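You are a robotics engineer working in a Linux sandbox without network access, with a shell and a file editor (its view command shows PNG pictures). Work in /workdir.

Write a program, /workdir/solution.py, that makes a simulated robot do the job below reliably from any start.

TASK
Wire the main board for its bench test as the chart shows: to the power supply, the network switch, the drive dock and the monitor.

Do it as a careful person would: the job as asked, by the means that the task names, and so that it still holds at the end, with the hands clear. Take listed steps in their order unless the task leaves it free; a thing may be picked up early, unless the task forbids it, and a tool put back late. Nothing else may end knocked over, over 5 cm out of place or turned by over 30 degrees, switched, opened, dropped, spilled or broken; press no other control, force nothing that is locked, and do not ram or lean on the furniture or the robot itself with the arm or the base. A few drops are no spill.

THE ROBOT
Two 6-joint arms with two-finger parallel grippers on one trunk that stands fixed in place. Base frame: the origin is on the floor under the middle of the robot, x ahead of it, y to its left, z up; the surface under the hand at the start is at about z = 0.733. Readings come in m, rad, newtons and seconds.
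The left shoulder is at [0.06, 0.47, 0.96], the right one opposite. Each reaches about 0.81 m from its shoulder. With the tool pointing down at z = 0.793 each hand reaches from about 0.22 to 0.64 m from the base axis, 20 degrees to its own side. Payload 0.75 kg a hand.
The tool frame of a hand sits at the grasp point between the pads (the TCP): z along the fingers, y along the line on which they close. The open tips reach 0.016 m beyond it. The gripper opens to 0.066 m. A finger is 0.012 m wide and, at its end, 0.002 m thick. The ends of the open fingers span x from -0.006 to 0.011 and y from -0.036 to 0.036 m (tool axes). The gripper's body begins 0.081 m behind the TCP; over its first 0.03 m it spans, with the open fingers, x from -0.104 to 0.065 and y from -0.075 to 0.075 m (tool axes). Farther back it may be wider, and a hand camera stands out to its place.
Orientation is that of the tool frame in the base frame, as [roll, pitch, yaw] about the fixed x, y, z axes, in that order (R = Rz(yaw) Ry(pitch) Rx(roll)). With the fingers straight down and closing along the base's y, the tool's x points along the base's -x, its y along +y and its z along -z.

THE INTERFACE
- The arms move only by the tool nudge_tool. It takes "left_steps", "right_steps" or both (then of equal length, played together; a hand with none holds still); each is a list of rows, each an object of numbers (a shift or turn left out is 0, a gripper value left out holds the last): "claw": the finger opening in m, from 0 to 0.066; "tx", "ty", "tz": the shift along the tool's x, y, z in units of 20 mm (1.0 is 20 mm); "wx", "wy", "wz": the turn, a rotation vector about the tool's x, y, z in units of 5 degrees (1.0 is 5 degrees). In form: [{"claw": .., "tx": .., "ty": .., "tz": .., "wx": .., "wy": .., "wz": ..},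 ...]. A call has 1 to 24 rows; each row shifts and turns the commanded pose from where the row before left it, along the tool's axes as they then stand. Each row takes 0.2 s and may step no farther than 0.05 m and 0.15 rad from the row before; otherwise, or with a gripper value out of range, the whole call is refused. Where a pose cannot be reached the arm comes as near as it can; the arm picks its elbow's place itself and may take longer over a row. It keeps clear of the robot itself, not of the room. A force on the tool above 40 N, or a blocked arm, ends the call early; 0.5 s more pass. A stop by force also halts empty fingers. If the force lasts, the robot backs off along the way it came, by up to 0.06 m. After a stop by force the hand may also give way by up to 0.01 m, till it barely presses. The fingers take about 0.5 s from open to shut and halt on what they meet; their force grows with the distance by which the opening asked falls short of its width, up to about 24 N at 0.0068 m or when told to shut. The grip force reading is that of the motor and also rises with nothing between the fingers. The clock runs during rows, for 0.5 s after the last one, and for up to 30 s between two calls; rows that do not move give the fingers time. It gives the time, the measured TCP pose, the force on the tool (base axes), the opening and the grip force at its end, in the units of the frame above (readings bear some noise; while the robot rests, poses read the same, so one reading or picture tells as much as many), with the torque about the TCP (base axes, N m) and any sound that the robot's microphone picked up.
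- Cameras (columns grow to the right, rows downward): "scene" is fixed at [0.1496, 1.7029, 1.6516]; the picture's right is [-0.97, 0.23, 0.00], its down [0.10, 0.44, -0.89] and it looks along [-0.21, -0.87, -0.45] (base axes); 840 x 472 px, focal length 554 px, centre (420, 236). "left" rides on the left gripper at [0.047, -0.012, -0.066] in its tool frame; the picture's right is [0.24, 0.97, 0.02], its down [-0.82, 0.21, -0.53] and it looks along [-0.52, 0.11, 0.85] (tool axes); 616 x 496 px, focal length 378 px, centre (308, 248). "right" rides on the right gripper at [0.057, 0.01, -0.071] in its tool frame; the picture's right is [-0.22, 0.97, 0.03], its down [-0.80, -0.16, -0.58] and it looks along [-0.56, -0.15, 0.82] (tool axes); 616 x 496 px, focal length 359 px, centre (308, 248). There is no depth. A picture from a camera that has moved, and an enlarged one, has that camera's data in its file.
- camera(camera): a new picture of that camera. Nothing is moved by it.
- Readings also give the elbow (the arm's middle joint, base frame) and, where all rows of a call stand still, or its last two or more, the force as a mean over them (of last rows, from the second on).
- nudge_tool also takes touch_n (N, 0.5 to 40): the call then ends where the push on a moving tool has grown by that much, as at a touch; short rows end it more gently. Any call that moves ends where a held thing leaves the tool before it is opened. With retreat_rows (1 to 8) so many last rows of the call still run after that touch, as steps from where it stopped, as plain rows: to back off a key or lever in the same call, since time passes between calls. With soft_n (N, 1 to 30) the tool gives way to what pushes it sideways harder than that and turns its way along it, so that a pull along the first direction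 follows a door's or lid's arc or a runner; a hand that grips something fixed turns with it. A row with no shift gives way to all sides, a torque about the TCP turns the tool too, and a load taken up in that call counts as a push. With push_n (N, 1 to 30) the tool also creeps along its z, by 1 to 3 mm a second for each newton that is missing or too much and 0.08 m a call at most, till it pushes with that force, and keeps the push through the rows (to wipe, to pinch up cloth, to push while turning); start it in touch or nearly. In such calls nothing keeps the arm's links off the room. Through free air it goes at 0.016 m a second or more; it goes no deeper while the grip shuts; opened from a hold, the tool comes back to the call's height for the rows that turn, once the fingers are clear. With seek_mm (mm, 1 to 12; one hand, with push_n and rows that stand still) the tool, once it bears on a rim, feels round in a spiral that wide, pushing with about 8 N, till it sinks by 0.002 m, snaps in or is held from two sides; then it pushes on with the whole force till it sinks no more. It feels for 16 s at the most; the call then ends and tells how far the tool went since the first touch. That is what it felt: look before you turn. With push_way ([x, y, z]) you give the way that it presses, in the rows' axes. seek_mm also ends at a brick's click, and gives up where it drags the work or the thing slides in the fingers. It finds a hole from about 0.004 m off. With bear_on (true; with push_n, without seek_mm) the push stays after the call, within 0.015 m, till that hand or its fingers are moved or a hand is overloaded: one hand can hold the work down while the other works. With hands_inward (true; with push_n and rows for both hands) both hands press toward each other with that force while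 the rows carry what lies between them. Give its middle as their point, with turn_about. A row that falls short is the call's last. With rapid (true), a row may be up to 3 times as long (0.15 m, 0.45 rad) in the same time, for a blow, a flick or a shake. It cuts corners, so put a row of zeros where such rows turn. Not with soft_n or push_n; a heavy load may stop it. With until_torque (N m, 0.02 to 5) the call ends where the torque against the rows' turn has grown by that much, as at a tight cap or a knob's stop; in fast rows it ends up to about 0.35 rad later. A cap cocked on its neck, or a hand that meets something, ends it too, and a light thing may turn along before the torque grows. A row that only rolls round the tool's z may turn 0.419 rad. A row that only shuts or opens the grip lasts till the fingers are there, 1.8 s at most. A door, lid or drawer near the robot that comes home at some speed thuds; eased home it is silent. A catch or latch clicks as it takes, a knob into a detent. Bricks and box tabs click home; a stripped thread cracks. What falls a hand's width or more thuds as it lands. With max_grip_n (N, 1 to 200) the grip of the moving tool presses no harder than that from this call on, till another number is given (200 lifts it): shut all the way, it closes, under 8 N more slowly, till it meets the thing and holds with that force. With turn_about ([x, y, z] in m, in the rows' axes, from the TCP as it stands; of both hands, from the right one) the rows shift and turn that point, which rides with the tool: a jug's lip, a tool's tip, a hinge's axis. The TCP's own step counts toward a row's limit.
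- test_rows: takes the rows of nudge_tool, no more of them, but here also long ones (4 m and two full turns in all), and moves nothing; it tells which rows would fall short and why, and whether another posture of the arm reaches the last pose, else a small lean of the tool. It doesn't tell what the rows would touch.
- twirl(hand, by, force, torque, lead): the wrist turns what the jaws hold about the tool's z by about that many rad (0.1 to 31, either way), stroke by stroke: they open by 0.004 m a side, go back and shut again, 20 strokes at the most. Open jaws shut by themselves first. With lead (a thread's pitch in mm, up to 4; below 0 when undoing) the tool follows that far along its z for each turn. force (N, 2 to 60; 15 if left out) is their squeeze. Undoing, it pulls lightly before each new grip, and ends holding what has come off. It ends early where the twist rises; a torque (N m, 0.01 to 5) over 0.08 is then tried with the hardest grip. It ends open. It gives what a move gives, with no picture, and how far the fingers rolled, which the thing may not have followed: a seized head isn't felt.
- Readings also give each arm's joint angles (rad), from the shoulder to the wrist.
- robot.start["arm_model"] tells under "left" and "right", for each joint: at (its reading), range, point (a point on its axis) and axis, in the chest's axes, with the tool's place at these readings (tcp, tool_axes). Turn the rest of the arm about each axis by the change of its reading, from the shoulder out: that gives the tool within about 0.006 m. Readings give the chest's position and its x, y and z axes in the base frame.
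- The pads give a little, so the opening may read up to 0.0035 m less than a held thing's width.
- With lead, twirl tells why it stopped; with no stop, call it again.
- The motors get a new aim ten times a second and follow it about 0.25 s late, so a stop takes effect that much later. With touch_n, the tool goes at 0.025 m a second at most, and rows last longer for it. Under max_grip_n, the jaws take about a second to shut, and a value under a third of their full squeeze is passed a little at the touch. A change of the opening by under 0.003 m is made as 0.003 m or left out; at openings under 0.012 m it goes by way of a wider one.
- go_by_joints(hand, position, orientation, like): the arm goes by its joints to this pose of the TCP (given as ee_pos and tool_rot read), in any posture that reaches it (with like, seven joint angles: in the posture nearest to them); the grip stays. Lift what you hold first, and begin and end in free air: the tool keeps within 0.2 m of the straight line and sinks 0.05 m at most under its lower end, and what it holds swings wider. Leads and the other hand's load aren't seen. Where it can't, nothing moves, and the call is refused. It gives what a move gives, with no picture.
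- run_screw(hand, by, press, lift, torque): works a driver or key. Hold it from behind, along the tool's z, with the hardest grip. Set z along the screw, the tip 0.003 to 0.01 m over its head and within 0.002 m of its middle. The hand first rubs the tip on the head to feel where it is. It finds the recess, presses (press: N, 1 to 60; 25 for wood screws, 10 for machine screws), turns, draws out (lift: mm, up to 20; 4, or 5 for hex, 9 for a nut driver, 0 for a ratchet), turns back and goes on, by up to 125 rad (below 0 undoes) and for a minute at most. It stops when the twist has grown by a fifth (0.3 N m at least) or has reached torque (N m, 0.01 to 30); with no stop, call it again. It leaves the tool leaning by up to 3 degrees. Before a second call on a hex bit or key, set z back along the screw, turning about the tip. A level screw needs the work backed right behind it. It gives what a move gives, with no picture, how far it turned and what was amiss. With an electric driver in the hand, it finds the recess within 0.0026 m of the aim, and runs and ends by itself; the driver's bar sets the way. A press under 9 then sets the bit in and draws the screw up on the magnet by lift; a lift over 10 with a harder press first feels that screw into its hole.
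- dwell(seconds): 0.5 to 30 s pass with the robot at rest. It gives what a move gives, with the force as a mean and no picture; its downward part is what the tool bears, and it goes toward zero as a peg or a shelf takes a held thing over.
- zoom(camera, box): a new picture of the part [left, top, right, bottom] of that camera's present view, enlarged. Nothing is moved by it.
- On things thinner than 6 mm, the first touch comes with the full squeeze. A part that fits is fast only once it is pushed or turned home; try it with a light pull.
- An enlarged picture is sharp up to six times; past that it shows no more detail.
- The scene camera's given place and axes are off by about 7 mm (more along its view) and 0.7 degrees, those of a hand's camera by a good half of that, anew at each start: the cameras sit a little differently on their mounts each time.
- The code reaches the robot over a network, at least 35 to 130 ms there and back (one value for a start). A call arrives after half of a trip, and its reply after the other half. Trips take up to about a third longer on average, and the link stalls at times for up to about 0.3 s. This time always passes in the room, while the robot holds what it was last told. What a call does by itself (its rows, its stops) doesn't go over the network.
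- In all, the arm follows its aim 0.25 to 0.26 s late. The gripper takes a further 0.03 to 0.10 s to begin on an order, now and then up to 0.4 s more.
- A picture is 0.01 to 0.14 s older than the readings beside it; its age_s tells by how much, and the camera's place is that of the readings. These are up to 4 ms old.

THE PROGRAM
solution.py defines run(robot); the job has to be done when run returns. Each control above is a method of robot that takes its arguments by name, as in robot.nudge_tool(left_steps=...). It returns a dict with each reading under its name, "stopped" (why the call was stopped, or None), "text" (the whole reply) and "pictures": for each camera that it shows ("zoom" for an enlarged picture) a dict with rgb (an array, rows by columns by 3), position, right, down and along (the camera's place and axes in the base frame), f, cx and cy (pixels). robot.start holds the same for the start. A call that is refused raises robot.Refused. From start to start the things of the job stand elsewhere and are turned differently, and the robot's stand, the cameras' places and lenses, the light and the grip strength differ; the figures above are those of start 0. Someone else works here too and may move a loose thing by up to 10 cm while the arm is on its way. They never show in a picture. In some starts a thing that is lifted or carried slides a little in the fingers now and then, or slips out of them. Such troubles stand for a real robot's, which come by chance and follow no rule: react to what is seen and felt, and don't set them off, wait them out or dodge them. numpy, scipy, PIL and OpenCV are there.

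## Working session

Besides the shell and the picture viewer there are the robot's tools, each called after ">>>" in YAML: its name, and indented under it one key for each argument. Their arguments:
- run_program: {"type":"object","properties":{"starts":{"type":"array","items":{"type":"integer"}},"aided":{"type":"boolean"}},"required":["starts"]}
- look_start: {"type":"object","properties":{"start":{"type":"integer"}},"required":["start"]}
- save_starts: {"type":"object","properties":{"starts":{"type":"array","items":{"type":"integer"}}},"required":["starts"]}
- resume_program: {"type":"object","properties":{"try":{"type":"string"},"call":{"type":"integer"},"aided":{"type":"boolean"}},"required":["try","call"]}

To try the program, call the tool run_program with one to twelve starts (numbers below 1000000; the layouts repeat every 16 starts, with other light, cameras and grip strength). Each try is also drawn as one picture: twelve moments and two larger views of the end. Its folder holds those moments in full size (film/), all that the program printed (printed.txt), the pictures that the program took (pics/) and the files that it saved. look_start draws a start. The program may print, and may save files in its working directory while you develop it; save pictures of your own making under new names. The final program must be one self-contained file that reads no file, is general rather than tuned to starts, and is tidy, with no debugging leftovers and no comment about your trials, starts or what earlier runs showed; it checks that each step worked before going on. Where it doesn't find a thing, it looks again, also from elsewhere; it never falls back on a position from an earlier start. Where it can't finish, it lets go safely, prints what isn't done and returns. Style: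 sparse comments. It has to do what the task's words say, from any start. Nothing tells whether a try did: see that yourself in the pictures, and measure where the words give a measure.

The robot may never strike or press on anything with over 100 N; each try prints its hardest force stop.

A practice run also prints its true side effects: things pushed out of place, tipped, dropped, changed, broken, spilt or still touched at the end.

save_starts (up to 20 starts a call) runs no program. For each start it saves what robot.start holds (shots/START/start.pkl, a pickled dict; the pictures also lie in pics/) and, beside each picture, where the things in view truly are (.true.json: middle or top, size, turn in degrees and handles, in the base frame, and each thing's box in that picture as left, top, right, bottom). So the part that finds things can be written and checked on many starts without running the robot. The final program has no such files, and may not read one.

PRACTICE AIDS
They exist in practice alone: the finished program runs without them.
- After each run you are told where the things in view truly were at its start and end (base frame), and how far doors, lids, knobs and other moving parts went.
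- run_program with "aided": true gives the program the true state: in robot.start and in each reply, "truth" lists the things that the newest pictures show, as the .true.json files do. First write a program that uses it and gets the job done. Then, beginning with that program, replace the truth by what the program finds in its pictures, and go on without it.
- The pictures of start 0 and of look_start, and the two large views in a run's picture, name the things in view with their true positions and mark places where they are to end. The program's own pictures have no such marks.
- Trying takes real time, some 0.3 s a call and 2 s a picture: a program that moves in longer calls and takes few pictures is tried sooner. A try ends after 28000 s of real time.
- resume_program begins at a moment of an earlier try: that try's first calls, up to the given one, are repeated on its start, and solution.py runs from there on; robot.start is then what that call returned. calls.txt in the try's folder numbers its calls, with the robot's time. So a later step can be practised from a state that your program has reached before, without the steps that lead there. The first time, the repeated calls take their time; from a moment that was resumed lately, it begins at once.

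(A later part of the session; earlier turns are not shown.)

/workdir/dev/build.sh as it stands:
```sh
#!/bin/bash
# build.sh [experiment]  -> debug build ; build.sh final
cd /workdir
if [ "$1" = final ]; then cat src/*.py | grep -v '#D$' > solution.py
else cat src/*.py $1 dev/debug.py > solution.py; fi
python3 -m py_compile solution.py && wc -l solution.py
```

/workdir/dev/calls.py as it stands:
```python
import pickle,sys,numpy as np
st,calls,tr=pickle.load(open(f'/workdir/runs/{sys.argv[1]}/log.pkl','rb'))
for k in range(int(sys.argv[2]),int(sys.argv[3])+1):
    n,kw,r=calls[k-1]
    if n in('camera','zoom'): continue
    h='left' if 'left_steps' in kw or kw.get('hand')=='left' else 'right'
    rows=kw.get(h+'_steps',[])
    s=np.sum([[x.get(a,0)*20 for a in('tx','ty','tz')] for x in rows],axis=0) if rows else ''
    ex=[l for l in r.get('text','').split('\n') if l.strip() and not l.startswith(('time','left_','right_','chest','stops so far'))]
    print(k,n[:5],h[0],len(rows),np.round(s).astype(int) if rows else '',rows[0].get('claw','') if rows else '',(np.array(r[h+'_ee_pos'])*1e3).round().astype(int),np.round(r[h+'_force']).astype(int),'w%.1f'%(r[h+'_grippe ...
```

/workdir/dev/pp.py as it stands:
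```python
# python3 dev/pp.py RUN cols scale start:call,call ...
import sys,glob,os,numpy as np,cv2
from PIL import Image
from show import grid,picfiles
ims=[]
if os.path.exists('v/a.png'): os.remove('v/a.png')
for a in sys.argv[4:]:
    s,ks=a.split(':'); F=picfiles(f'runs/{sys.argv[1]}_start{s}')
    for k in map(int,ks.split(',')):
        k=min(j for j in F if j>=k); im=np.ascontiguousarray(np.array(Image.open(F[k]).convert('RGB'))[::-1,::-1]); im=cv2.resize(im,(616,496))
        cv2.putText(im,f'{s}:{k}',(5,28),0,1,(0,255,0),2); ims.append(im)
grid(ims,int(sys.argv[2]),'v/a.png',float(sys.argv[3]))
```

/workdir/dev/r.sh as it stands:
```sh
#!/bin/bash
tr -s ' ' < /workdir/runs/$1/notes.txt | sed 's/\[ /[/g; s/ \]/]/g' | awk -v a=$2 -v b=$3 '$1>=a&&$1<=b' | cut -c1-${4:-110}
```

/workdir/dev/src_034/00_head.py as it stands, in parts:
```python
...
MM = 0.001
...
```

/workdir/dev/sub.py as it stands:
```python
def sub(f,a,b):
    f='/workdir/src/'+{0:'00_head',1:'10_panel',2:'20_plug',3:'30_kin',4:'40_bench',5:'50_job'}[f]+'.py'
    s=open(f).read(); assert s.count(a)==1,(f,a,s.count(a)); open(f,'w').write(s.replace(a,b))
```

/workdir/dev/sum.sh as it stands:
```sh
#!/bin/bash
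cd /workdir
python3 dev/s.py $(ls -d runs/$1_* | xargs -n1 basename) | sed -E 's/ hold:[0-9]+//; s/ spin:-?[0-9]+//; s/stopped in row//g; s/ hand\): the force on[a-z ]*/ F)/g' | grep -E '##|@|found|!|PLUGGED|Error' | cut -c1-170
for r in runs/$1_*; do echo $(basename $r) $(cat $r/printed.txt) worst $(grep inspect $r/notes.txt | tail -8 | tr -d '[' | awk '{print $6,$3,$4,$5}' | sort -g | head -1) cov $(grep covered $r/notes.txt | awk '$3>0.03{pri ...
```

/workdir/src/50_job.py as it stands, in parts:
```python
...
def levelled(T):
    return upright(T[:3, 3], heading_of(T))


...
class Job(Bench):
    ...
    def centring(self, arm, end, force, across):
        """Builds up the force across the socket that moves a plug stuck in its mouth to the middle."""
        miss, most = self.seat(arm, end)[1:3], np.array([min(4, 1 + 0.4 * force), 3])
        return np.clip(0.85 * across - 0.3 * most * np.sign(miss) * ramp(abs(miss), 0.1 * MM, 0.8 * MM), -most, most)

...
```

>>> resume_program:
  try: "035_start1016"
  call: 1049

```text
start 1016: the program ran to its end; ended at 1618 s after 666 calls; force stops 0; side effects: none; picture: runs/037_start1016/film.png
truly, at the start (base frame, m): red lead middle [0.303, 0.374, 0.74]; red plug middle [0.422, 0.441, 0.744], turned -73.0 degrees; red plug middle [0.413, 0.324, 0.744], turned -103.0 degrees; yellow lead middle [0.375, 0.204, 0.74]; yellow plug middle [0.47, 0.283, 0.744], turned -65.0 degrees; yellow plug middle [0.508, 0.177, 0.744], turned -88.0 degrees; blue lead middle [0.363, 0.028, 0.74]; blue plug middle [0.507, -0.003, 0.743], turned -128.0 degrees; blue plug middle [0.422, -0.052, 0.743], turned -103.0 degrees; white lead middle [0.422, -0.245, 0.74]; white plug middle [0.421, -0.101, 0.744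], turned -26.0 degrees; white plug middle [0.537, -0.185, 0.744], turned -26.0 degrees; network switch middle [0.581, 0.325, 0.773], turned -74.0 degrees; bench power supply middle [0.539, 0.506, 0.799], turned -81.0 degrees; main board test rig middle [0.608, 0.129, 0.764], turned -79.0 degrees; drive dock middle [0.663, -0.056, 0.797], turned -85.0 degrees
truly, at the end (base frame, m): red lead middle [0.421, 0.344, 0.761]; red plug middle [0.489, 0.519, 0.78], turned -86.0 degrees; red plug middle [0.507, 0.19, 0.78], turned -72.0 degrees; yellow lead middle [0.42, 0.216, 0.756]; yellow plug middle [0.532, 0.324, 0.78], turned -80.0 degrees; yellow plug middle [0.527, 0.141, 0.78], turned -71.0 degrees; blue lead middle [0.46, -0.025, 0.757]; blue plug middle [0.544, 0.089, 0.78], turned -68.0 degrees; blue plug middle [0.59, -0.065, 0.78], turned -84.0 degrees; white lead middle [0.485, -0.113, 0.759]; white plug middle [0.564, 0.041, 0.781], turned -70.0 degrees; white plug middle [0.606, -0.216, 0.78], turned -84.0 degrees; bench power supply middle [0.562, 0.52, 0.799], turned -89.0 degrees; network switch middle [0.605, 0.337, 0.773], turned -81.0 degrees; wireless card middle [0.475, 0.689, 0.75], turned -84.0 degrees; clock coin cell middle [0.539, 0.701, 0.75], turned -84.0 degrees
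```

```bash
cd /workdir && dev/r.sh 037_start1016 40 2000 110 | grep -E "=====|plan|SETBACK|slide|draw|PLUGGED|hold|!" | cut -c1-110 | head -30;  dev/r.sh 037_start1016 40 2000 110 | grep " pull " | sed -n '1p;$p'
```

```text
106 ===== board white
110 plan right cost 16.71 pitch 20.00 open 31.82 place (442 -2 746.1 h2.9)
120 draw out right 0.10 (432 -91 745.4 h63.6) [401.23 -154.61 755.23] [376.71 -204.78 763.23]
138 plan right cost 17.02 pitch 20.00 open 31.82 place (442 -2 746.1 h2.9)
177 ===== board white
187 plan right cost 21.23 pitch 20.00 open 31.82 place (441 -1 746.1 h3.0)
221 ===== fetch board blue
221 plan left cost 0.61 pitch 30.00 open 28.03 
261 ===== board blue
267 ===== board white
277 plan right cost 8.53 pitch 40.00 open 36.32 
322 hold 3.80 [16.08 26.5 13.15] [0.45 0.71 1.53 0.93 0.69 -1.54]
473 SETBACK the plug met the rim of its socket
484 ===== board white
492 plan right cost 8.30 pitch 45.00 open 36.32 
519 hold 4.05 [16.08 26.5 13.77] [0.4 0.73 1.61 1.31 0.72 -1.93]
626 ! heard: snap
666 PLUGGED 8 dict_values([4, 2])
232 pull 1 [-3 4 0] 0.76 16 [-1.5 -0.5 0.7 -0.2 0.4] dev [-12.5 -1.2 -8.1] slip 0.07 side 0.00
258 pull 6 [11 -4 -4] 0.65 15 [-1.7 -0.6 0.6 -0.1 1.] dev [-39. 1. -12.1] slip 0.09 side -3.71
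```

```bash
cd /workdir; dev/r.sh 037_start1016 322 474 110 | grep -E " f |line|!|pressing" | awk 'NR%5==1' | cut -c1-100; echo; dev/r.sh 037_start1016 519 640 110 | grep -E " f |line|!|pressing" | awk 'NR%6==1' | cut -c1-100
```

```text
336 pressing 18.16 2.37 [-1.2 2.5 -0.8 -0.3 -0.5 -0.5] [-3. 3. 30.4]
346 f 1 [-5 -9 4] 0.70 10 [-11.1 1.2 -0.8 0.1 0.3] dev [-39.5 0.3 -11.9] slip 0.21 side 0.00
356 f 1 [-6 -9 4] 0.72 10 [-11.1 1.2 -0.9 0.1 0.3] dev [-39.5 0.4 -11.9] slip 0.28 side 0.00
367 line 0.75 9 [-11.3 -1.2 1.6 -0. -2.1 -0.7]
377 f 1 [-8 -13 3] 0.73 8 [-11.1 1.5 0.3 0.3 -0.2] dev [-39.3 0.4 -11.9] slip 0.18 side 0.00
387 f 1 [-9 -12 4] 0.52 7 [-11.1 1.7 -0.1 0.1 -0.2] dev [-39.5 0.4 -11.9] slip 0.25 side 0.00
398 f 1 [-11 -16 6] 0.65 7 [-13.1 1.3 0.2 0. -0.1] dev [-39.3 0.3 -11.8] slip -0.11 side 0.00
408 f 1 [-13 -17 7] 0.63 7 [-13.1 1.4 0. 0.2 -0.2] dev [-39.4 0.3 -11.7] slip 0.01 side 0.00
418 f 1 [-12 -17 6] 0.63 7 [-13. 1.4 -0.1 0.2 -0.2] dev [-39.4 0.3 -11.7] slip 0.08 side 0.00
429 f 1 [-9 -14 4] 0.72 7 [-11. 0.7 0.1 0.1 -0.2] dev [-39. 0.2 -12.] slip 0.17 side 0.00
439 f 1 [-7 -13 4] 0.76 7 [-11. 0.7 0.1 0.1 -0.2] dev [-39.1 0.2 -11.9] slip 0.18 side 0.00
450 line 0.68 6 [-4.9 0.2 -0.2 0. -0.1 -0.]
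460 f 1 [-6 -5 3] 0.66 6 [-12.5 1.3 -0.2 0.2 -0.2] dev [-39.3 0.2 -12.] slip 0.42 side 0.00
470 f 1 [-5 -5 3] 0.68 6 [-12.5 1.3 -0.2 0.2 -0.2] dev [-39.3 0.2 -12.] slip 0.41 side 0.00

534 pressing 19.65 2.29 [-2.1 0.8 0. -0.1 -0.3 0.2] [-3.6 1.2 27.5]
546 f 2 [-5 -5 -1] 0.77 11 [-7.9 0. -0.9 0.1 -0.3] dev [-39.5 0.5 -11.9] slip 0.21 side 0.19
558 f 6 [-13 -13 -3] 0.79 11 [-7.1 0.3 -0.6 0.2 0.2] dev [-39.5 0.6 -12.] slip 0.14 side -1.32
570 f 7 [-18 -15 5] 0.81 11 [-6.3 0.3 -1. 0.4 -0.4] dev [-37.8 0.4 -11.4] slip 0.09 side -0.63
586 f 8 [-18 -11 3] 0.83 11 [-4.8 0.4 -0.9 0.3 -1.4] dev [-24.9 -2.8 -5.6] slip 0.08 side -0.01
603 f 8 [-19 -11 4] 0.77 11 [-3.9 0.5 -0.7 0.3 -1.5] dev [-7. -4.9 2.4] slip 0.01 side -0.00
621 f 8 [-23 -8 4] 0.77 11 [-2.9 0.4 -0.7 0.1 -1.2] dev [11.8 -5. 10.7] slip 0.01 side -0.00
```

```bash
cd /workdir/dev && python3 - <<'E'
from sub import sub
sub(5,'''        for _ in range(11):
            socket = levelled(self.socket(*end))
''','''        for k in range(12):
            socket = levelled(self.socket(*end))
''')
sub(5,'''            if x > -0.8 * MM:
                force, across = force + 0.8, self.centring(arm, end, force, across)
''','''            if (touching := x > -0.8 * MM) or k > 2:
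                force, across = force + (0.8 if touching else 0.25), self.centring(arm, end, force, across)
''')
E
cd .. && dev/build.sh
```

```text
2172 solution.py
```

>>> run_program:
  starts: [136,152,168,184,200,1016]

```text
start 136: the program ran to its end; ended at 1147 s after 1272 calls; force stops 0; side effects: none; picture: runs/038_start136/film.png
truly, at the start (base frame, m): red lead middle [0.303, 0.374, 0.74]; red plug middle [0.422, 0.441, 0.744], turned -73.0 degrees; red plug middle [0.413, 0.324, 0.744], turned -103.0 degrees; yellow lead middle [0.375, 0.204, 0.74]; yellow plug middle [0.47, 0.283, 0.744], turned -65.0 degrees; yellow plug middle [0.508, 0.177, 0.744], turned -88.0 degrees; blue lead middle [0.363, 0.028, 0.74]; blue plug middle [0.507, -0.003, 0.743], turned -128.0 degrees; blue plug middle [0.422, -0.052, 0.743], turned -103.0 degrees; white lead middle [0.422, -0.245, 0.74]; white plug middle [0.421, -0.101, 0.744], turned -26.0 degrees; white plug middle [0.537, -0.185, 0.744], turned -26.0 degrees; network switch middle [0.58, 0.325, 0.773], turned -74.0 degrees; bench power supply middle [0.539, 0.507, 0.799], turned -81.0 degrees; drive dock middle [0.663, -0.056, 0.797], turned -85.0 degrees; main board test rig middle [0.608, 0.129, 0.764], turned -79.0 degrees
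truly, at the end (base frame, m): red lead middle [0.423, 0.338, 0.763]; red plug middle [0.491, 0.516, 0.78], turned -85.0 degrees; yellow lead middle [0.419, 0.214, 0.756]; blue lead middle [0.459, -0.032, 0.757]; blue plug middle [0.544, 0.08, 0.78], turned -67.0 degrees; blue plug middle [0.589, -0.067, 0.78], turned -83.0 degrees; white lead middle [0.484, -0.117, 0.759]; white plug middle [0.565, 0.032, 0.78], turned -67.0 degrees; white plug middle [0.606, -0.217, 0.78], turned -84.0 degrees; bench power supply middle [0.563, 0.519, 0.799], turned -89.0 degrees; network switch middle [0.605, 0.338, 0.773], turned -81.0 degrees; wireless card middle [0.475, 0.689, 0.75], turned -84.0 degrees; clock coin cell middle [0.539, 0.701, 0.75], turned -84.0 degrees

start 152: the program ran to its end; ended at 1096 s after 1145 calls; force stops 0; side effects: none; picture: runs/038_start152/film.png
truly, at the start (base frame, m): red lead middle [0.303, 0.374, 0.74]; red plug middle [0.422, 0.441, 0.744], turned -73.0 degrees; red plug middle [0.413, 0.324, 0.744], turned -103.0 degrees; yellow lead middle [0.375, 0.204, 0.74]; yellow plug middle [0.47, 0.283, 0.744], turned -65.0 degrees; yellow plug middle [0.508, 0.177, 0.744], turned -88.0 degrees; blue lead middle [0.363, 0.028, 0.74]; blue plug middle [0.507, -0.003, 0.743], turned -128.0 degrees; blue plug middle [0.422, -0.052, 0.743], turned -103.0 degrees; white lead middle [0.422, -0.245, 0.74]; white plug middle [0.421, -0.101, 0.744], turned -26.0 degrees; white plug middle [0.537, -0.185, 0.744], turned -26.0 degrees; drive dock middle [0.663, -0.056, 0.797], turned -85.0 degrees; main board test rig middle [0.608, 0.129, 0.764], turned -79.0 degrees; network switch middle [0.581, 0.325, 0.773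], turned -74.0 degrees; test monitor middle [0.677, -0.209, 0.835], turned -84.0 degrees
truly, at the end (base frame, m): red lead middle [0.396, 0.327, 0.759]; red plug middle [0.471, 0.496, 0.78], turned -80.0 degrees; yellow lead middle [0.411, 0.222, 0.756]; yellow plug middle [0.533, 0.325, 0.78], turned -79.0 degrees; yellow plug middle [0.509, 0.13, 0.78], turned -76.0 degrees; blue lead middle [0.448, -0.031, 0.757]; blue plug middle [0.521, 0.078, 0.78], turned -73.0 degrees; blue plug middle [0.59, -0.066, 0.78], turned -84.0 degrees; white lead middle [0.471, -0.119, 0.757]; white plug middle [0.536, 0.028, 0.78], turned -75.0 degrees; white plug middle [0.606, -0.217, 0.78], turned -84.0 degrees; bench power supply middle [0.542, 0.507, 0.799], turned -82.0 degrees; network switch middle [0.606, 0.337, 0.773], turned -81.0 degrees; wireless card middle [0.475, 0.689, 0.75], turned -84.0 degrees

start 168: the program ran to its end; ended at 1113 s after 1230 calls; force stops 0; side effects: none; picture: runs/038_start168/film.png
truly, at the start (base frame, m): red lead middle [0.303, 0.374, 0.74]; red plug middle [0.422, 0.441, 0.744], turned -73.0 degrees; red plug middle [0.413, 0.324, 0.744], turned -103.0 degrees; yellow lead middle [0.375, 0.204, 0.74]; yellow plug middle [0.47, 0.283, 0.744], turned -65.0 degrees; yellow plug middle [0.508, 0.177, 0.744], turned -88.0 degrees; blue lead middle [0.363, 0.028, 0.74]; blue plug middle [0.507, -0.003, 0.743], turned -128.0 degrees; blue plug middle [0.422, -0.052, 0.743], turned -103.0 degrees; white lead middle [0.422, -0.245, 0.74]; white plug middle [0.421, -0.101, 0.744], turned -26.0 degrees; white plug middle [0.537, -0.185, 0.744], turned -26.0 degrees; network switch middle [0.581, 0.325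, 0.773], turned -74.0 degrees; main board test rig middle [0.608, 0.129, 0.764], turned -79.0 degrees; bench power supply middle [0.539, 0.506, 0.799], turned -81.0 degrees; drive dock middle [0.663, -0.056, 0.797], turned -85.0 degrees
truly, at the end (base frame, m): red lead middle [0.407, 0.35, 0.759]; red plug middle [0.492, 0.513, 0.78], turned -84.0 degrees; red plug middle [0.495, 0.194, 0.78], turned -85.0 degrees; yellow lead middle [0.407, 0.229, 0.756]; yellow plug middle [0.533, 0.322, 0.78], turned -78.0 degrees; yellow plug middle [0.504, 0.141, 0.78], turned -84.0 degrees; blue lead middle [0.443, -0.024, 0.757]; blue plug middle [0.51, 0.086, 0.78], turned -78.0 degrees; blue plug middle [0.59, -0.065, 0.78], turned -84.0 degrees; white lead middle [0.465, -0.114, 0.757]; white plug middle [0.518, 0.035, 0.78], turned -82.0 degrees; white plug middle [0.606, -0.218, 0.78], turned -84.0 degrees; bench power supply middle [0.564, 0.517, 0.799], turned -87.0 degrees; network switch middle [0.607, 0.337, 0.773], turned -79.0 degrees; wireless card middle [0.475, 0.689, 0.75], turned -84.0 degrees; clock coin cell middle [0.539, 0.701, 0.75], turned -84.0 degrees

start 184: the program ran to its end; ended at 1354 s after 1485 calls; force stops 0; side effects: none; picture: runs/038_start184/film.png
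truly, at the start (base frame, m): red lead middle [0.303, 0.374, 0.74]; red plug middle [0.422, 0.441, 0.744], turned -73.0 degrees; red plug middle [0.413, 0.324, 0.744], turned -103.0 degrees; yellow lead middle [0.375, 0.204, 0.74]; yellow plug middle [0.47, 0.283, 0.744], turned -65.0 degrees; yellow plug middle [0.508, 0.177, 0.744], turned -88.0 degrees; blue lead middle [0.363, 0.028, 0.74]; blue plug middle [0.507, -0.003, 0.743], turned -128.0 degrees; blue plug middle [0.422, -0.052, 0.743], turned -103.0 degrees; white lead middle [0.422, -0.245, 0.74]; white plug middle [0.421, -0.101, 0.744], turned -26.0 degrees; white plug middle [0.537, -0.185, 0.744], turned -26.0 degrees; network switch middle [0.581, 0.325, 0.773], turned -74.0 degrees; drive dock middle [0.663, -0.056, 0.797], turned -85.0 degrees; bench power supply middle [0.539, 0.506, 0.799], turned -81.0 degrees; main board test rig middle [0.608, 0.129, 0.764], turned -79.0 degrees
truly, at the end (base frame, m): red lead middle [0.409, 0.341, 0.759]; red plug middle [0.471, 0.503, 0.78], turned -96.0 degrees; yellow lead middle [0.42, 0.225, 0.756]; blue lead middle [0.458, -0.018, 0.757]; blue plug middle [0.588, -0.062, 0.78], turned -85.0 degrees; white lead middle [0.483, -0.108, 0.757]; white plug middle [0.56, 0.044, 0.779], turned -73.0 degrees; white plug middle [0.606, -0.216, 0.78], turned -84.0 degrees; bench power supply middle [0.543, 0.492, 0.799], turned -99.0 degrees; network switch middle [0.604, 0.339, 0.773], turned -80.0 degrees; wireless card middle [0.475, 0.689, 0.75], turned -84.0 degrees; clock coin cell middle [0.539, 0.701, 0.75], turned -84.0 degrees

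start 200: the program ran to its end; ended at 1021 s after 1071 calls; force stops 0; side effects: none; picture: runs/038_start200/film.png
truly, at the start (base frame, m): red lead middle [0.303, 0.374, 0.74]; red plug middle [0.422, 0.441, 0.744], turned -73.0 degrees; red plug middle [0.413, 0.324, 0.744], turned -103.0 degrees; yellow lead middle [0.375, 0.204, 0.74]; yellow plug middle [0.47, 0.283, 0.744], turned -65.0 degrees; yellow plug middle [0.508, 0.177, 0.744], turned -88.0 degrees; blue lead middle [0.363, 0.028, 0.74]; blue plug middle [0.507, -0.003, 0.743], turned -128.0 degrees; blue plug middle [0.422, -0.052, 0.743], turned -103.0 degrees; white lead middle [0.422, -0.245, 0.74]; white plug middle [0.421, -0.101, 0.744], turned -26.0 degrees; white plug middle [0.537, -0.185, 0.744], turned -26.0 degrees; network switch middle [0.58, 0.325, 0.773], turned -74.0 degrees; bench power supply middle [0.539, 0.507, 0.799], turned -81.0 degrees; main board test rig middle [0.608, 0.129, 0.764], turned -79.0 degrees; wiring chart middle [0.842, 0.266, 0.867], turned -81.0 degrees
truly, at the end (base frame, m): red lead middle [0.389, 0.337, 0.757]; red plug middle [0.471, 0.496, 0.78], turned -80.0 degrees; yellow lead middle [0.401, 0.229, 0.756]; blue lead middle [0.437, -0.027, 0.757]; blue plug middle [0.589, -0.063, 0.779], turned -83.0 degrees; white lead middle [0.458, -0.116, 0.758]; white plug middle [0.5, 0.03, 0.781], turned -86.0 degrees; white plug middle [0.606, -0.217, 0.78], turned -84.0 degrees; bench power supply middle [0.542, 0.507, 0.799], turned -82.0 degrees; network switch middle [0.604, 0.338, 0.773], turned -81.0 degrees; wireless card middle [0.475, 0.689, 0.75], turned -84.0 degrees

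start 1016: the program ran to its end; ended at 1131 s after 1295 calls; force stops 1, the hardest at 40 N; side effects: none; picture: runs/038_start1016/film.png
truly, at the start (base frame, m): red lead middle [0.303, 0.374, 0.74]; red plug middle [0.422, 0.441, 0.744], turned -73.0 degrees; red plug middle [0.413, 0.324, 0.744], turned -103.0 degrees; yellow lead middle [0.375, 0.204, 0.74]; yellow plug middle [0.47, 0.283, 0.744], turned -65.0 degrees; yellow plug middle [0.508, 0.177, 0.744], turned -88.0 degrees; blue lead middle [0.363, 0.028, 0.74]; blue plug middle [0.507, -0.003, 0.743], turned -128.0 degrees; blue plug middle [0.422, -0.052, 0.743], turned -103.0 degrees; white lead middle [0.422, -0.245, 0.74]; white plug middle [0.421, -0.101, 0.744], turned -26.0 degrees; white plug middle [0.537, -0.185, 0.744], turned -26.0 degrees; network switch middle [0.581, 0.325, 0.773], turned -74.0 degrees; bench power supply middle [0.539, 0.506, 0.799], turned -81.0 degrees; main board test rig middle [0.608, 0.129, 0.764], turned -79.0 degrees; drive dock middle [0.663, -0.056, 0.797], turned -85.0 degrees
truly, at the end (base frame, m): red lead middle [0.439, 0.335, 0.765]; red plug middle [0.489, 0.518, 0.78], turned -86.0 degrees; red plug middle [0.528, 0.171, 0.78], turned -76.0 degrees; yellow lead middle [0.43, 0.203, 0.756]; yellow plug middle [0.532, 0.324, 0.78], turned -78.0 degrees; yellow plug middle [0.545, 0.121, 0.78], turned -75.0 degrees; blue lead middle [0.465, -0.031, 0.757]; blue plug middle [0.56, 0.07, 0.78], turned -73.0 degrees; blue plug middle [0.59, -0.064, 0.78], turned -84.0 degrees; white lead middle [0.487, -0.123, 0.758]; white plug middle [0.576, 0.018, 0.78], turned -69.0 degrees; white plug middle [0.606, -0.217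, 0.78], turned -84.0 degrees; bench power supply middle [0.561, 0.52, 0.799], turned -89.0 degrees; network switch middle [0.605, 0.338, 0.773], turned -80.0 degrees; wireless card middle [0.475, 0.689, 0.75], turned -84.0 degrees; clock coin cell middle [0.539, 0.701, 0.75], turned -84.0 degrees
```

```bash
cd /workdir && dev/sum.sh 038; for r in runs/038_*; do grep -A400 "===== board white" $r/notes.txt | grep -E "plan|fetch" | cut -c1-42 | tr '\n' ';'; echo; done
```

```text
## 038_start1016
1013 board-white lk:3 R40/6.1 line:12 f:47x7N d-1.2 dev[15 -21 7] !:  1 (left F)
1295 PLUGGED 8 dict_values([1, 1, 1, 1, 1, 1, 1, 1])
## 038_start136
1272 PLUGGED 8 dict_values([1, 1, 1, 1, 1, 1, 1, 1])
## 038_start152
501 dock-blue lk:3 R40/1.8 !: thud |  1 (right hand): the he @520 the arm was stopped on its way
1145 PLUGGED 8 dict_values([1, 1, 1, 1, 2, 1, 1, 1])
## 038_start168
1230 PLUGGED 8 dict_values([1, 1, 1, 1, 1, 1, 1, 1])
## 038_start184
71 supply-red L15/2.1 f:33x1N d-4.2 dev[34 47 -7] @174 the supply is out of sight
177 supply-red found:supply [-2.3 -26.9 lk:3 L25/4.6 f:62x20N d2.1 dev[60 -56 -2] pull:35x4N d1.3 dev[5 3 -18]
587 switch-yellow lk:2 L20/0.0 !:  2 (left hand): the held thing @608 the arm was stopped on its way
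1485 PLUGGED 8 dict_values([2, 1, 2, 1, 1, 1, 1, 2])
## 038_start200
1071 PLUGGED 8 dict_values([1, 1, 1, 1, 1, 1, 1, 1])
038_start1016 worst -1. board blue 1.00 cov 1023:0.16 draw 1026
038_start136 worst -0.9 board blue 0.99 cov 693:0.11 1009:0.10 draw 696 1012
038_start152 worst -0.9 board blue 0.94 cov 904:0.15 932:0.07 draw 907 935
038_start168 worst -0.7 board blue 0.99 cov 1008:0.15 1035:0.08 draw 1011 1038
038_start184 worst -1. board white 0.92 cov 1226:0.15 1254:0.08 draw 1230 1258
038_start200 worst -1. dock blue 0.97 cov 886:0.14 draw 889
```

```bash
cd /workdir && dev/r.sh 038_start184 108 200 110 | grep -E " f |!|found" | cut -c1-100 | sed -n '9,40p' | awk 'NR%2==1'; dev/r.sh 038_start184 174 200 110 | grep found
```

```text
124 f 6 [-6 0 -3] 1.00 5 [-6.7 -0. -0.6 -0. -1.1] dev [0.5 0.7 -0.1] slip -0.26 side 0.02
128 f 8 [-12 1 -3] 1.00 5 [-6.4 -0.2 -0.2 -0.1 0.1] dev [0.6 0.7 -0.3] slip -0.23 side 0.11
132 f 3 [-10 0 3] 1.00 6 [-5.8 -0.2 0.1 0.4 -0.1] dev [1.8 0.8 -0.2] slip -0.24 side -0.00
136 f 7 [-12 1 3] 1.00 6 [-5.5 -0.2 0.1 0.2 -0.1] dev [2.1 0.6 -0.2] slip -0.25 side 0.21
140 f 9 [-19 1 6] 1.00 6 [-3.9 -0.1 -0.2 0.2 -0.7] dev [5. 0.9 -0.2] slip -0.41 side 0.14
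144 f 6 [-8 -3 -2] 1.00 6 [-4. 0. 0.3 -0.5 -0.9] dev [12.3 5.2 -2.2] slip -0.42 side 2.26
148 f 5 [-8 -3 0] 1.00 6 [-4. 0.1 0.4 -0.3 -1.5] dev [15.5 11.2 -4.7] slip -0.42 side 1.81
152 f 5 [-11 -4 3] 1.00 6 [-4.2 0.3 0.6 -0.1 -2.8] dev [16.8 12.7 -5.5] slip -0.43 side 1.65
156 f 5 [-12 -3 3] 1.00 6 [-4.2 0.2 0.5 -0.3 -1.9] dev [19.7 16.6 -7.] slip -0.46 side 1.80
160 f 3 [-8 -3 1] 1.00 0 [-4.2 0.2 -0.3 -0.2 -2.4] dev [22.4 22. -7.] slip -0.59 side 1.57
164 f 3 [-9 -3 2] 1.00 0 [-4.2 0.2 -0.2 -0.2 -2.5] dev [24.4 25.7 -7.] slip -0.57 side 1.40
168 f 2 [-5 -1 1] 1.00 0 [-4.2 0.2 1.8 -0.5 -1.6] dev [28.3 33.2 -7.] slip -0.51 side 1.61
172 f 1 [-7 -3 1] 1.00 0 [-4.2 0.2 1.7 -0.4 -2.] dev [33.7 46.9 -7.] slip -0.59 side 1.07
186 found again supply [-2.3 -26.9 0.1 -0. -0.1 -24.6]
```

```bash
cd /workdir && dev/r.sh 038_start184 155 161 110 | cut -c1-100; python3 dev/calls.py 038_start184 155 161 0; rm -f v/a.png; python3 dev/pp.py 038 4 0.5 184:156,158,160,182
```

```text
156 f 5 [-12 -3 3] 1.00 6 [-4.2 0.2 0.5 -0.3 -1.9] dev [19.7 16.6 -7.] slip -0.46 side 1.80
158 f 4 [-20 -3 10] 1.00 0 [-4.2 0.2 0.1 -0.2 -2.9] dev [20.8 20.7 -7.] slip -0.56 side 1.68
160 f 3 [-8 -3 1] 1.00 0 [-4.2 0.2 -0.3 -0.2 -2.4] dev [22.4 22. -7.] slip -0.59 side 1.57
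155 nudge l 1 [0 1 1]  [476 513 791] [-12  -3   3] w10.7 
157 nudge l 1 [0 3 1]  [477 515 791] [-20  -3  10] w11.8 
159 nudge l 1 [0 3 0]  [478 519 790] [-8 -3  1] w10.7 
161 nudge l 1 [0 2 1]  [479 521 790] [-9 -3  2] w10.7 
```

View /workdir/v/a.png

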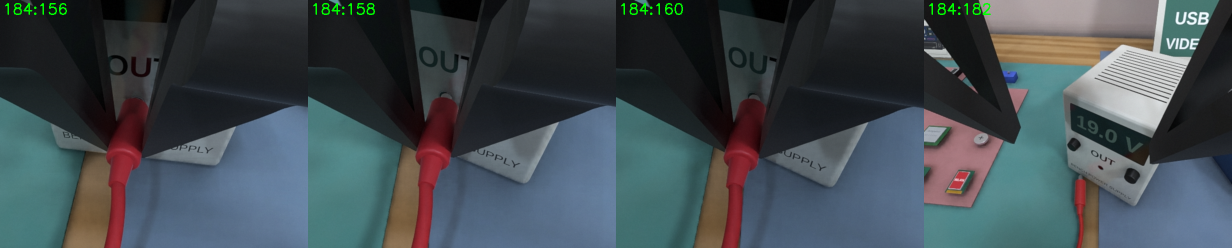

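```bash
cd /workdir && wc -l src/*.py && grep -n "def \|^class " src/50_job.py
```

```text
   112 src/00_head.py
   162 src/10_panel.py
   299 src/20_plug.py
   267 src/30_kin.py
   199 src/40_bench.py
  1037 src/50_job.py
    58 src/90_lettering.py
  2134 total
14:class Setback(Exception):
18:def far_end(end):
22:def rank(end):
26:def raised(T, height):
30:def levelled(T):
34:def apart(A, B):
38:def spin(angle):
42:def unspun(held):
47:class Job(Bench):
48:    def __init__(self, robot):
62:    def gap_to_other(self, arm, T, opening, its_pose=None):
71:    def gap(self, arm, T, opening, without=None, laden=False):
77:    def path(self, arm, poses, step):
81:    def travel(self, arm, goal, step=0.025):
83:        def lifted(T, height, back):
101:    def tow(self, arm, poses, stretch=0.022):
113:    def rest(self, arm):
124:    def overlook(self, arm, point, heading, pitch, distance):
141:    def nearer_arm(self, point):
144:    def loose_ends(self, colour):
148:    def allot(self, colour, plugs):
158:    def find_plug(self, end):
183:    def find_panel(self, arm, name):
197:    def measure_panel(self, view, name):
207:    def follow_panel(self, view, name, along=np.zeros(2), turning=1, least=2):
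209:        def fit_at(share, reach, marks):
220:    def see_held(self, view, colour, slack, rear_only=False):
234:    def measure_held(self, view, colour):
241:    def marks_in_sight(self, arm, end, plug, grip):
255:    def close_up(self, arm, end):
264:    def course(self, end):
275:    def within_course(self, end, points):
280:    def shut_in(self, end, plug, plugged):
294:    def passed_over(self, end, start, goal):
298:    def tautness(self, end, plug, in_the_end=False):
303:    def next_end(self, limit):
304:        def trouble(end):
314:    def blocker(self, end):
325:    def grip_on(self, colour, pitch, skew=0.0):
332:    def grasps(self, colour, plug):
347:    def plugging_cost(self, arm, end, grip):
359:    def best_spin(self, arm, end, grip):
365:    def lying(self, colour, point, heading):
368:    def crowding(self, end, place, plugged):
374:    def plans_to_plug(self, end, plug):
389:    def plans_to_clear(self, end, plug):
403:    def choose(self, end, plans):
416:    def refit_lying(self, arm, colour, plug):
441:    def covered(self, arm, end, plug):
449:    def hover(self, grasp, plug):
458:    def close_on(self, grasp, colour, plug):
474:    def draw_out(self, end, plug, most_crowded=1.0):
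506:    def slide_aside(self, end, grasp, plug):
518:    def aim_at(self, end, plug, planner):
528:    def pick(self, end, planner):
560:    def take_in_socket(self, end):
569:    def carry(self, arm, goal):
577:    def lay_down(self, arm, place):
582:    def let_go(self, arm, play=0.011):
590:    def plan_hold(self, arm, end, busy):
620:    def hold(self, arm, name, T):
636:    def keep_holding(self, name):
649:    def end_hold(self):
658:    def lookouts(self, arm, end):
672:    def approach(self, arm, end):
689:    def seat(self, arm, end):
693:    def tip_of(self, end):
696:    def check_grip(self, arm, end):
705:    def line_up(self, arm, end, gaps):
731:    def lean(self, arm, end, aim, force, way, **manner):
754:    def centring(self, arm, end, force, across):
759:    def enter(self, arm, end):
779:    def steering(self, name, force):
786:    def push_home(self, arm, end):
824:    def astray(self, name, panel):
829:    def worst_reach(self, end):
835:    def draw_back(self, arm, end):
863:    def plug_in(self, arm, end):
895:    def put_away(self, end):
924:    def attempt(self, end):
951:    def fetch(self, name):
962:    def inspect(self, end):
980:        def best_fit(guesses, slack, rear_only):
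1001:    def work(self):
1023:def run(robot):
```

```bash
cd /workdir && cat dev/build.sh && cat dev/sum.sh && cat dev/sub.py
```

```text
#!/bin/bash
# build.sh [experiment]  -> debug build ; build.sh final
cd /workdir
if [ "$1" = final ]; then cat src/*.py | grep -v '#D$' > solution.py
else cat src/*.py $1 dev/debug.py > solution.py; fi
python3 -m py_compile solution.py && wc -l solution.py
#!/bin/bash
cd /workdir
python3 dev/s.py $(ls -d runs/$1_* | xargs -n1 basename) | sed -E 's/ hold:[0-9]+//; s/ spin:-?[0-9]+//; s/stopped in row//g; s/ hand\): the force on[a-z ]*/ F)/g' | grep -E '##|@|found|!|PLUGGED|Error' | cut -c1-170
for r in runs/$1_*; do echo $(basename $r) $(cat $r/printed.txt) worst $(grep inspect $r/notes.txt | tail -8 | tr -d '[' | awk '{print $6,$3,$4,$5}' | sort -g | head -1) cov $(grep covered $r/notes.txt | awk '$3>0.03{print $1":"$3}') draw $(grep "draw out" $r/notes.txt | cut -d' ' -f1); done
def sub(f,a,b):
    f='/workdir/src/'+{0:'00_head',1:'10_panel',2:'20_plug',3:'30_kin',4:'40_bench',5:'50_job'}[f]+'.py'
    s=open(f).read(); assert s.count(a)==1,(f,a,s.count(a)); open(f,'w').write(s.replace(a,b))
```

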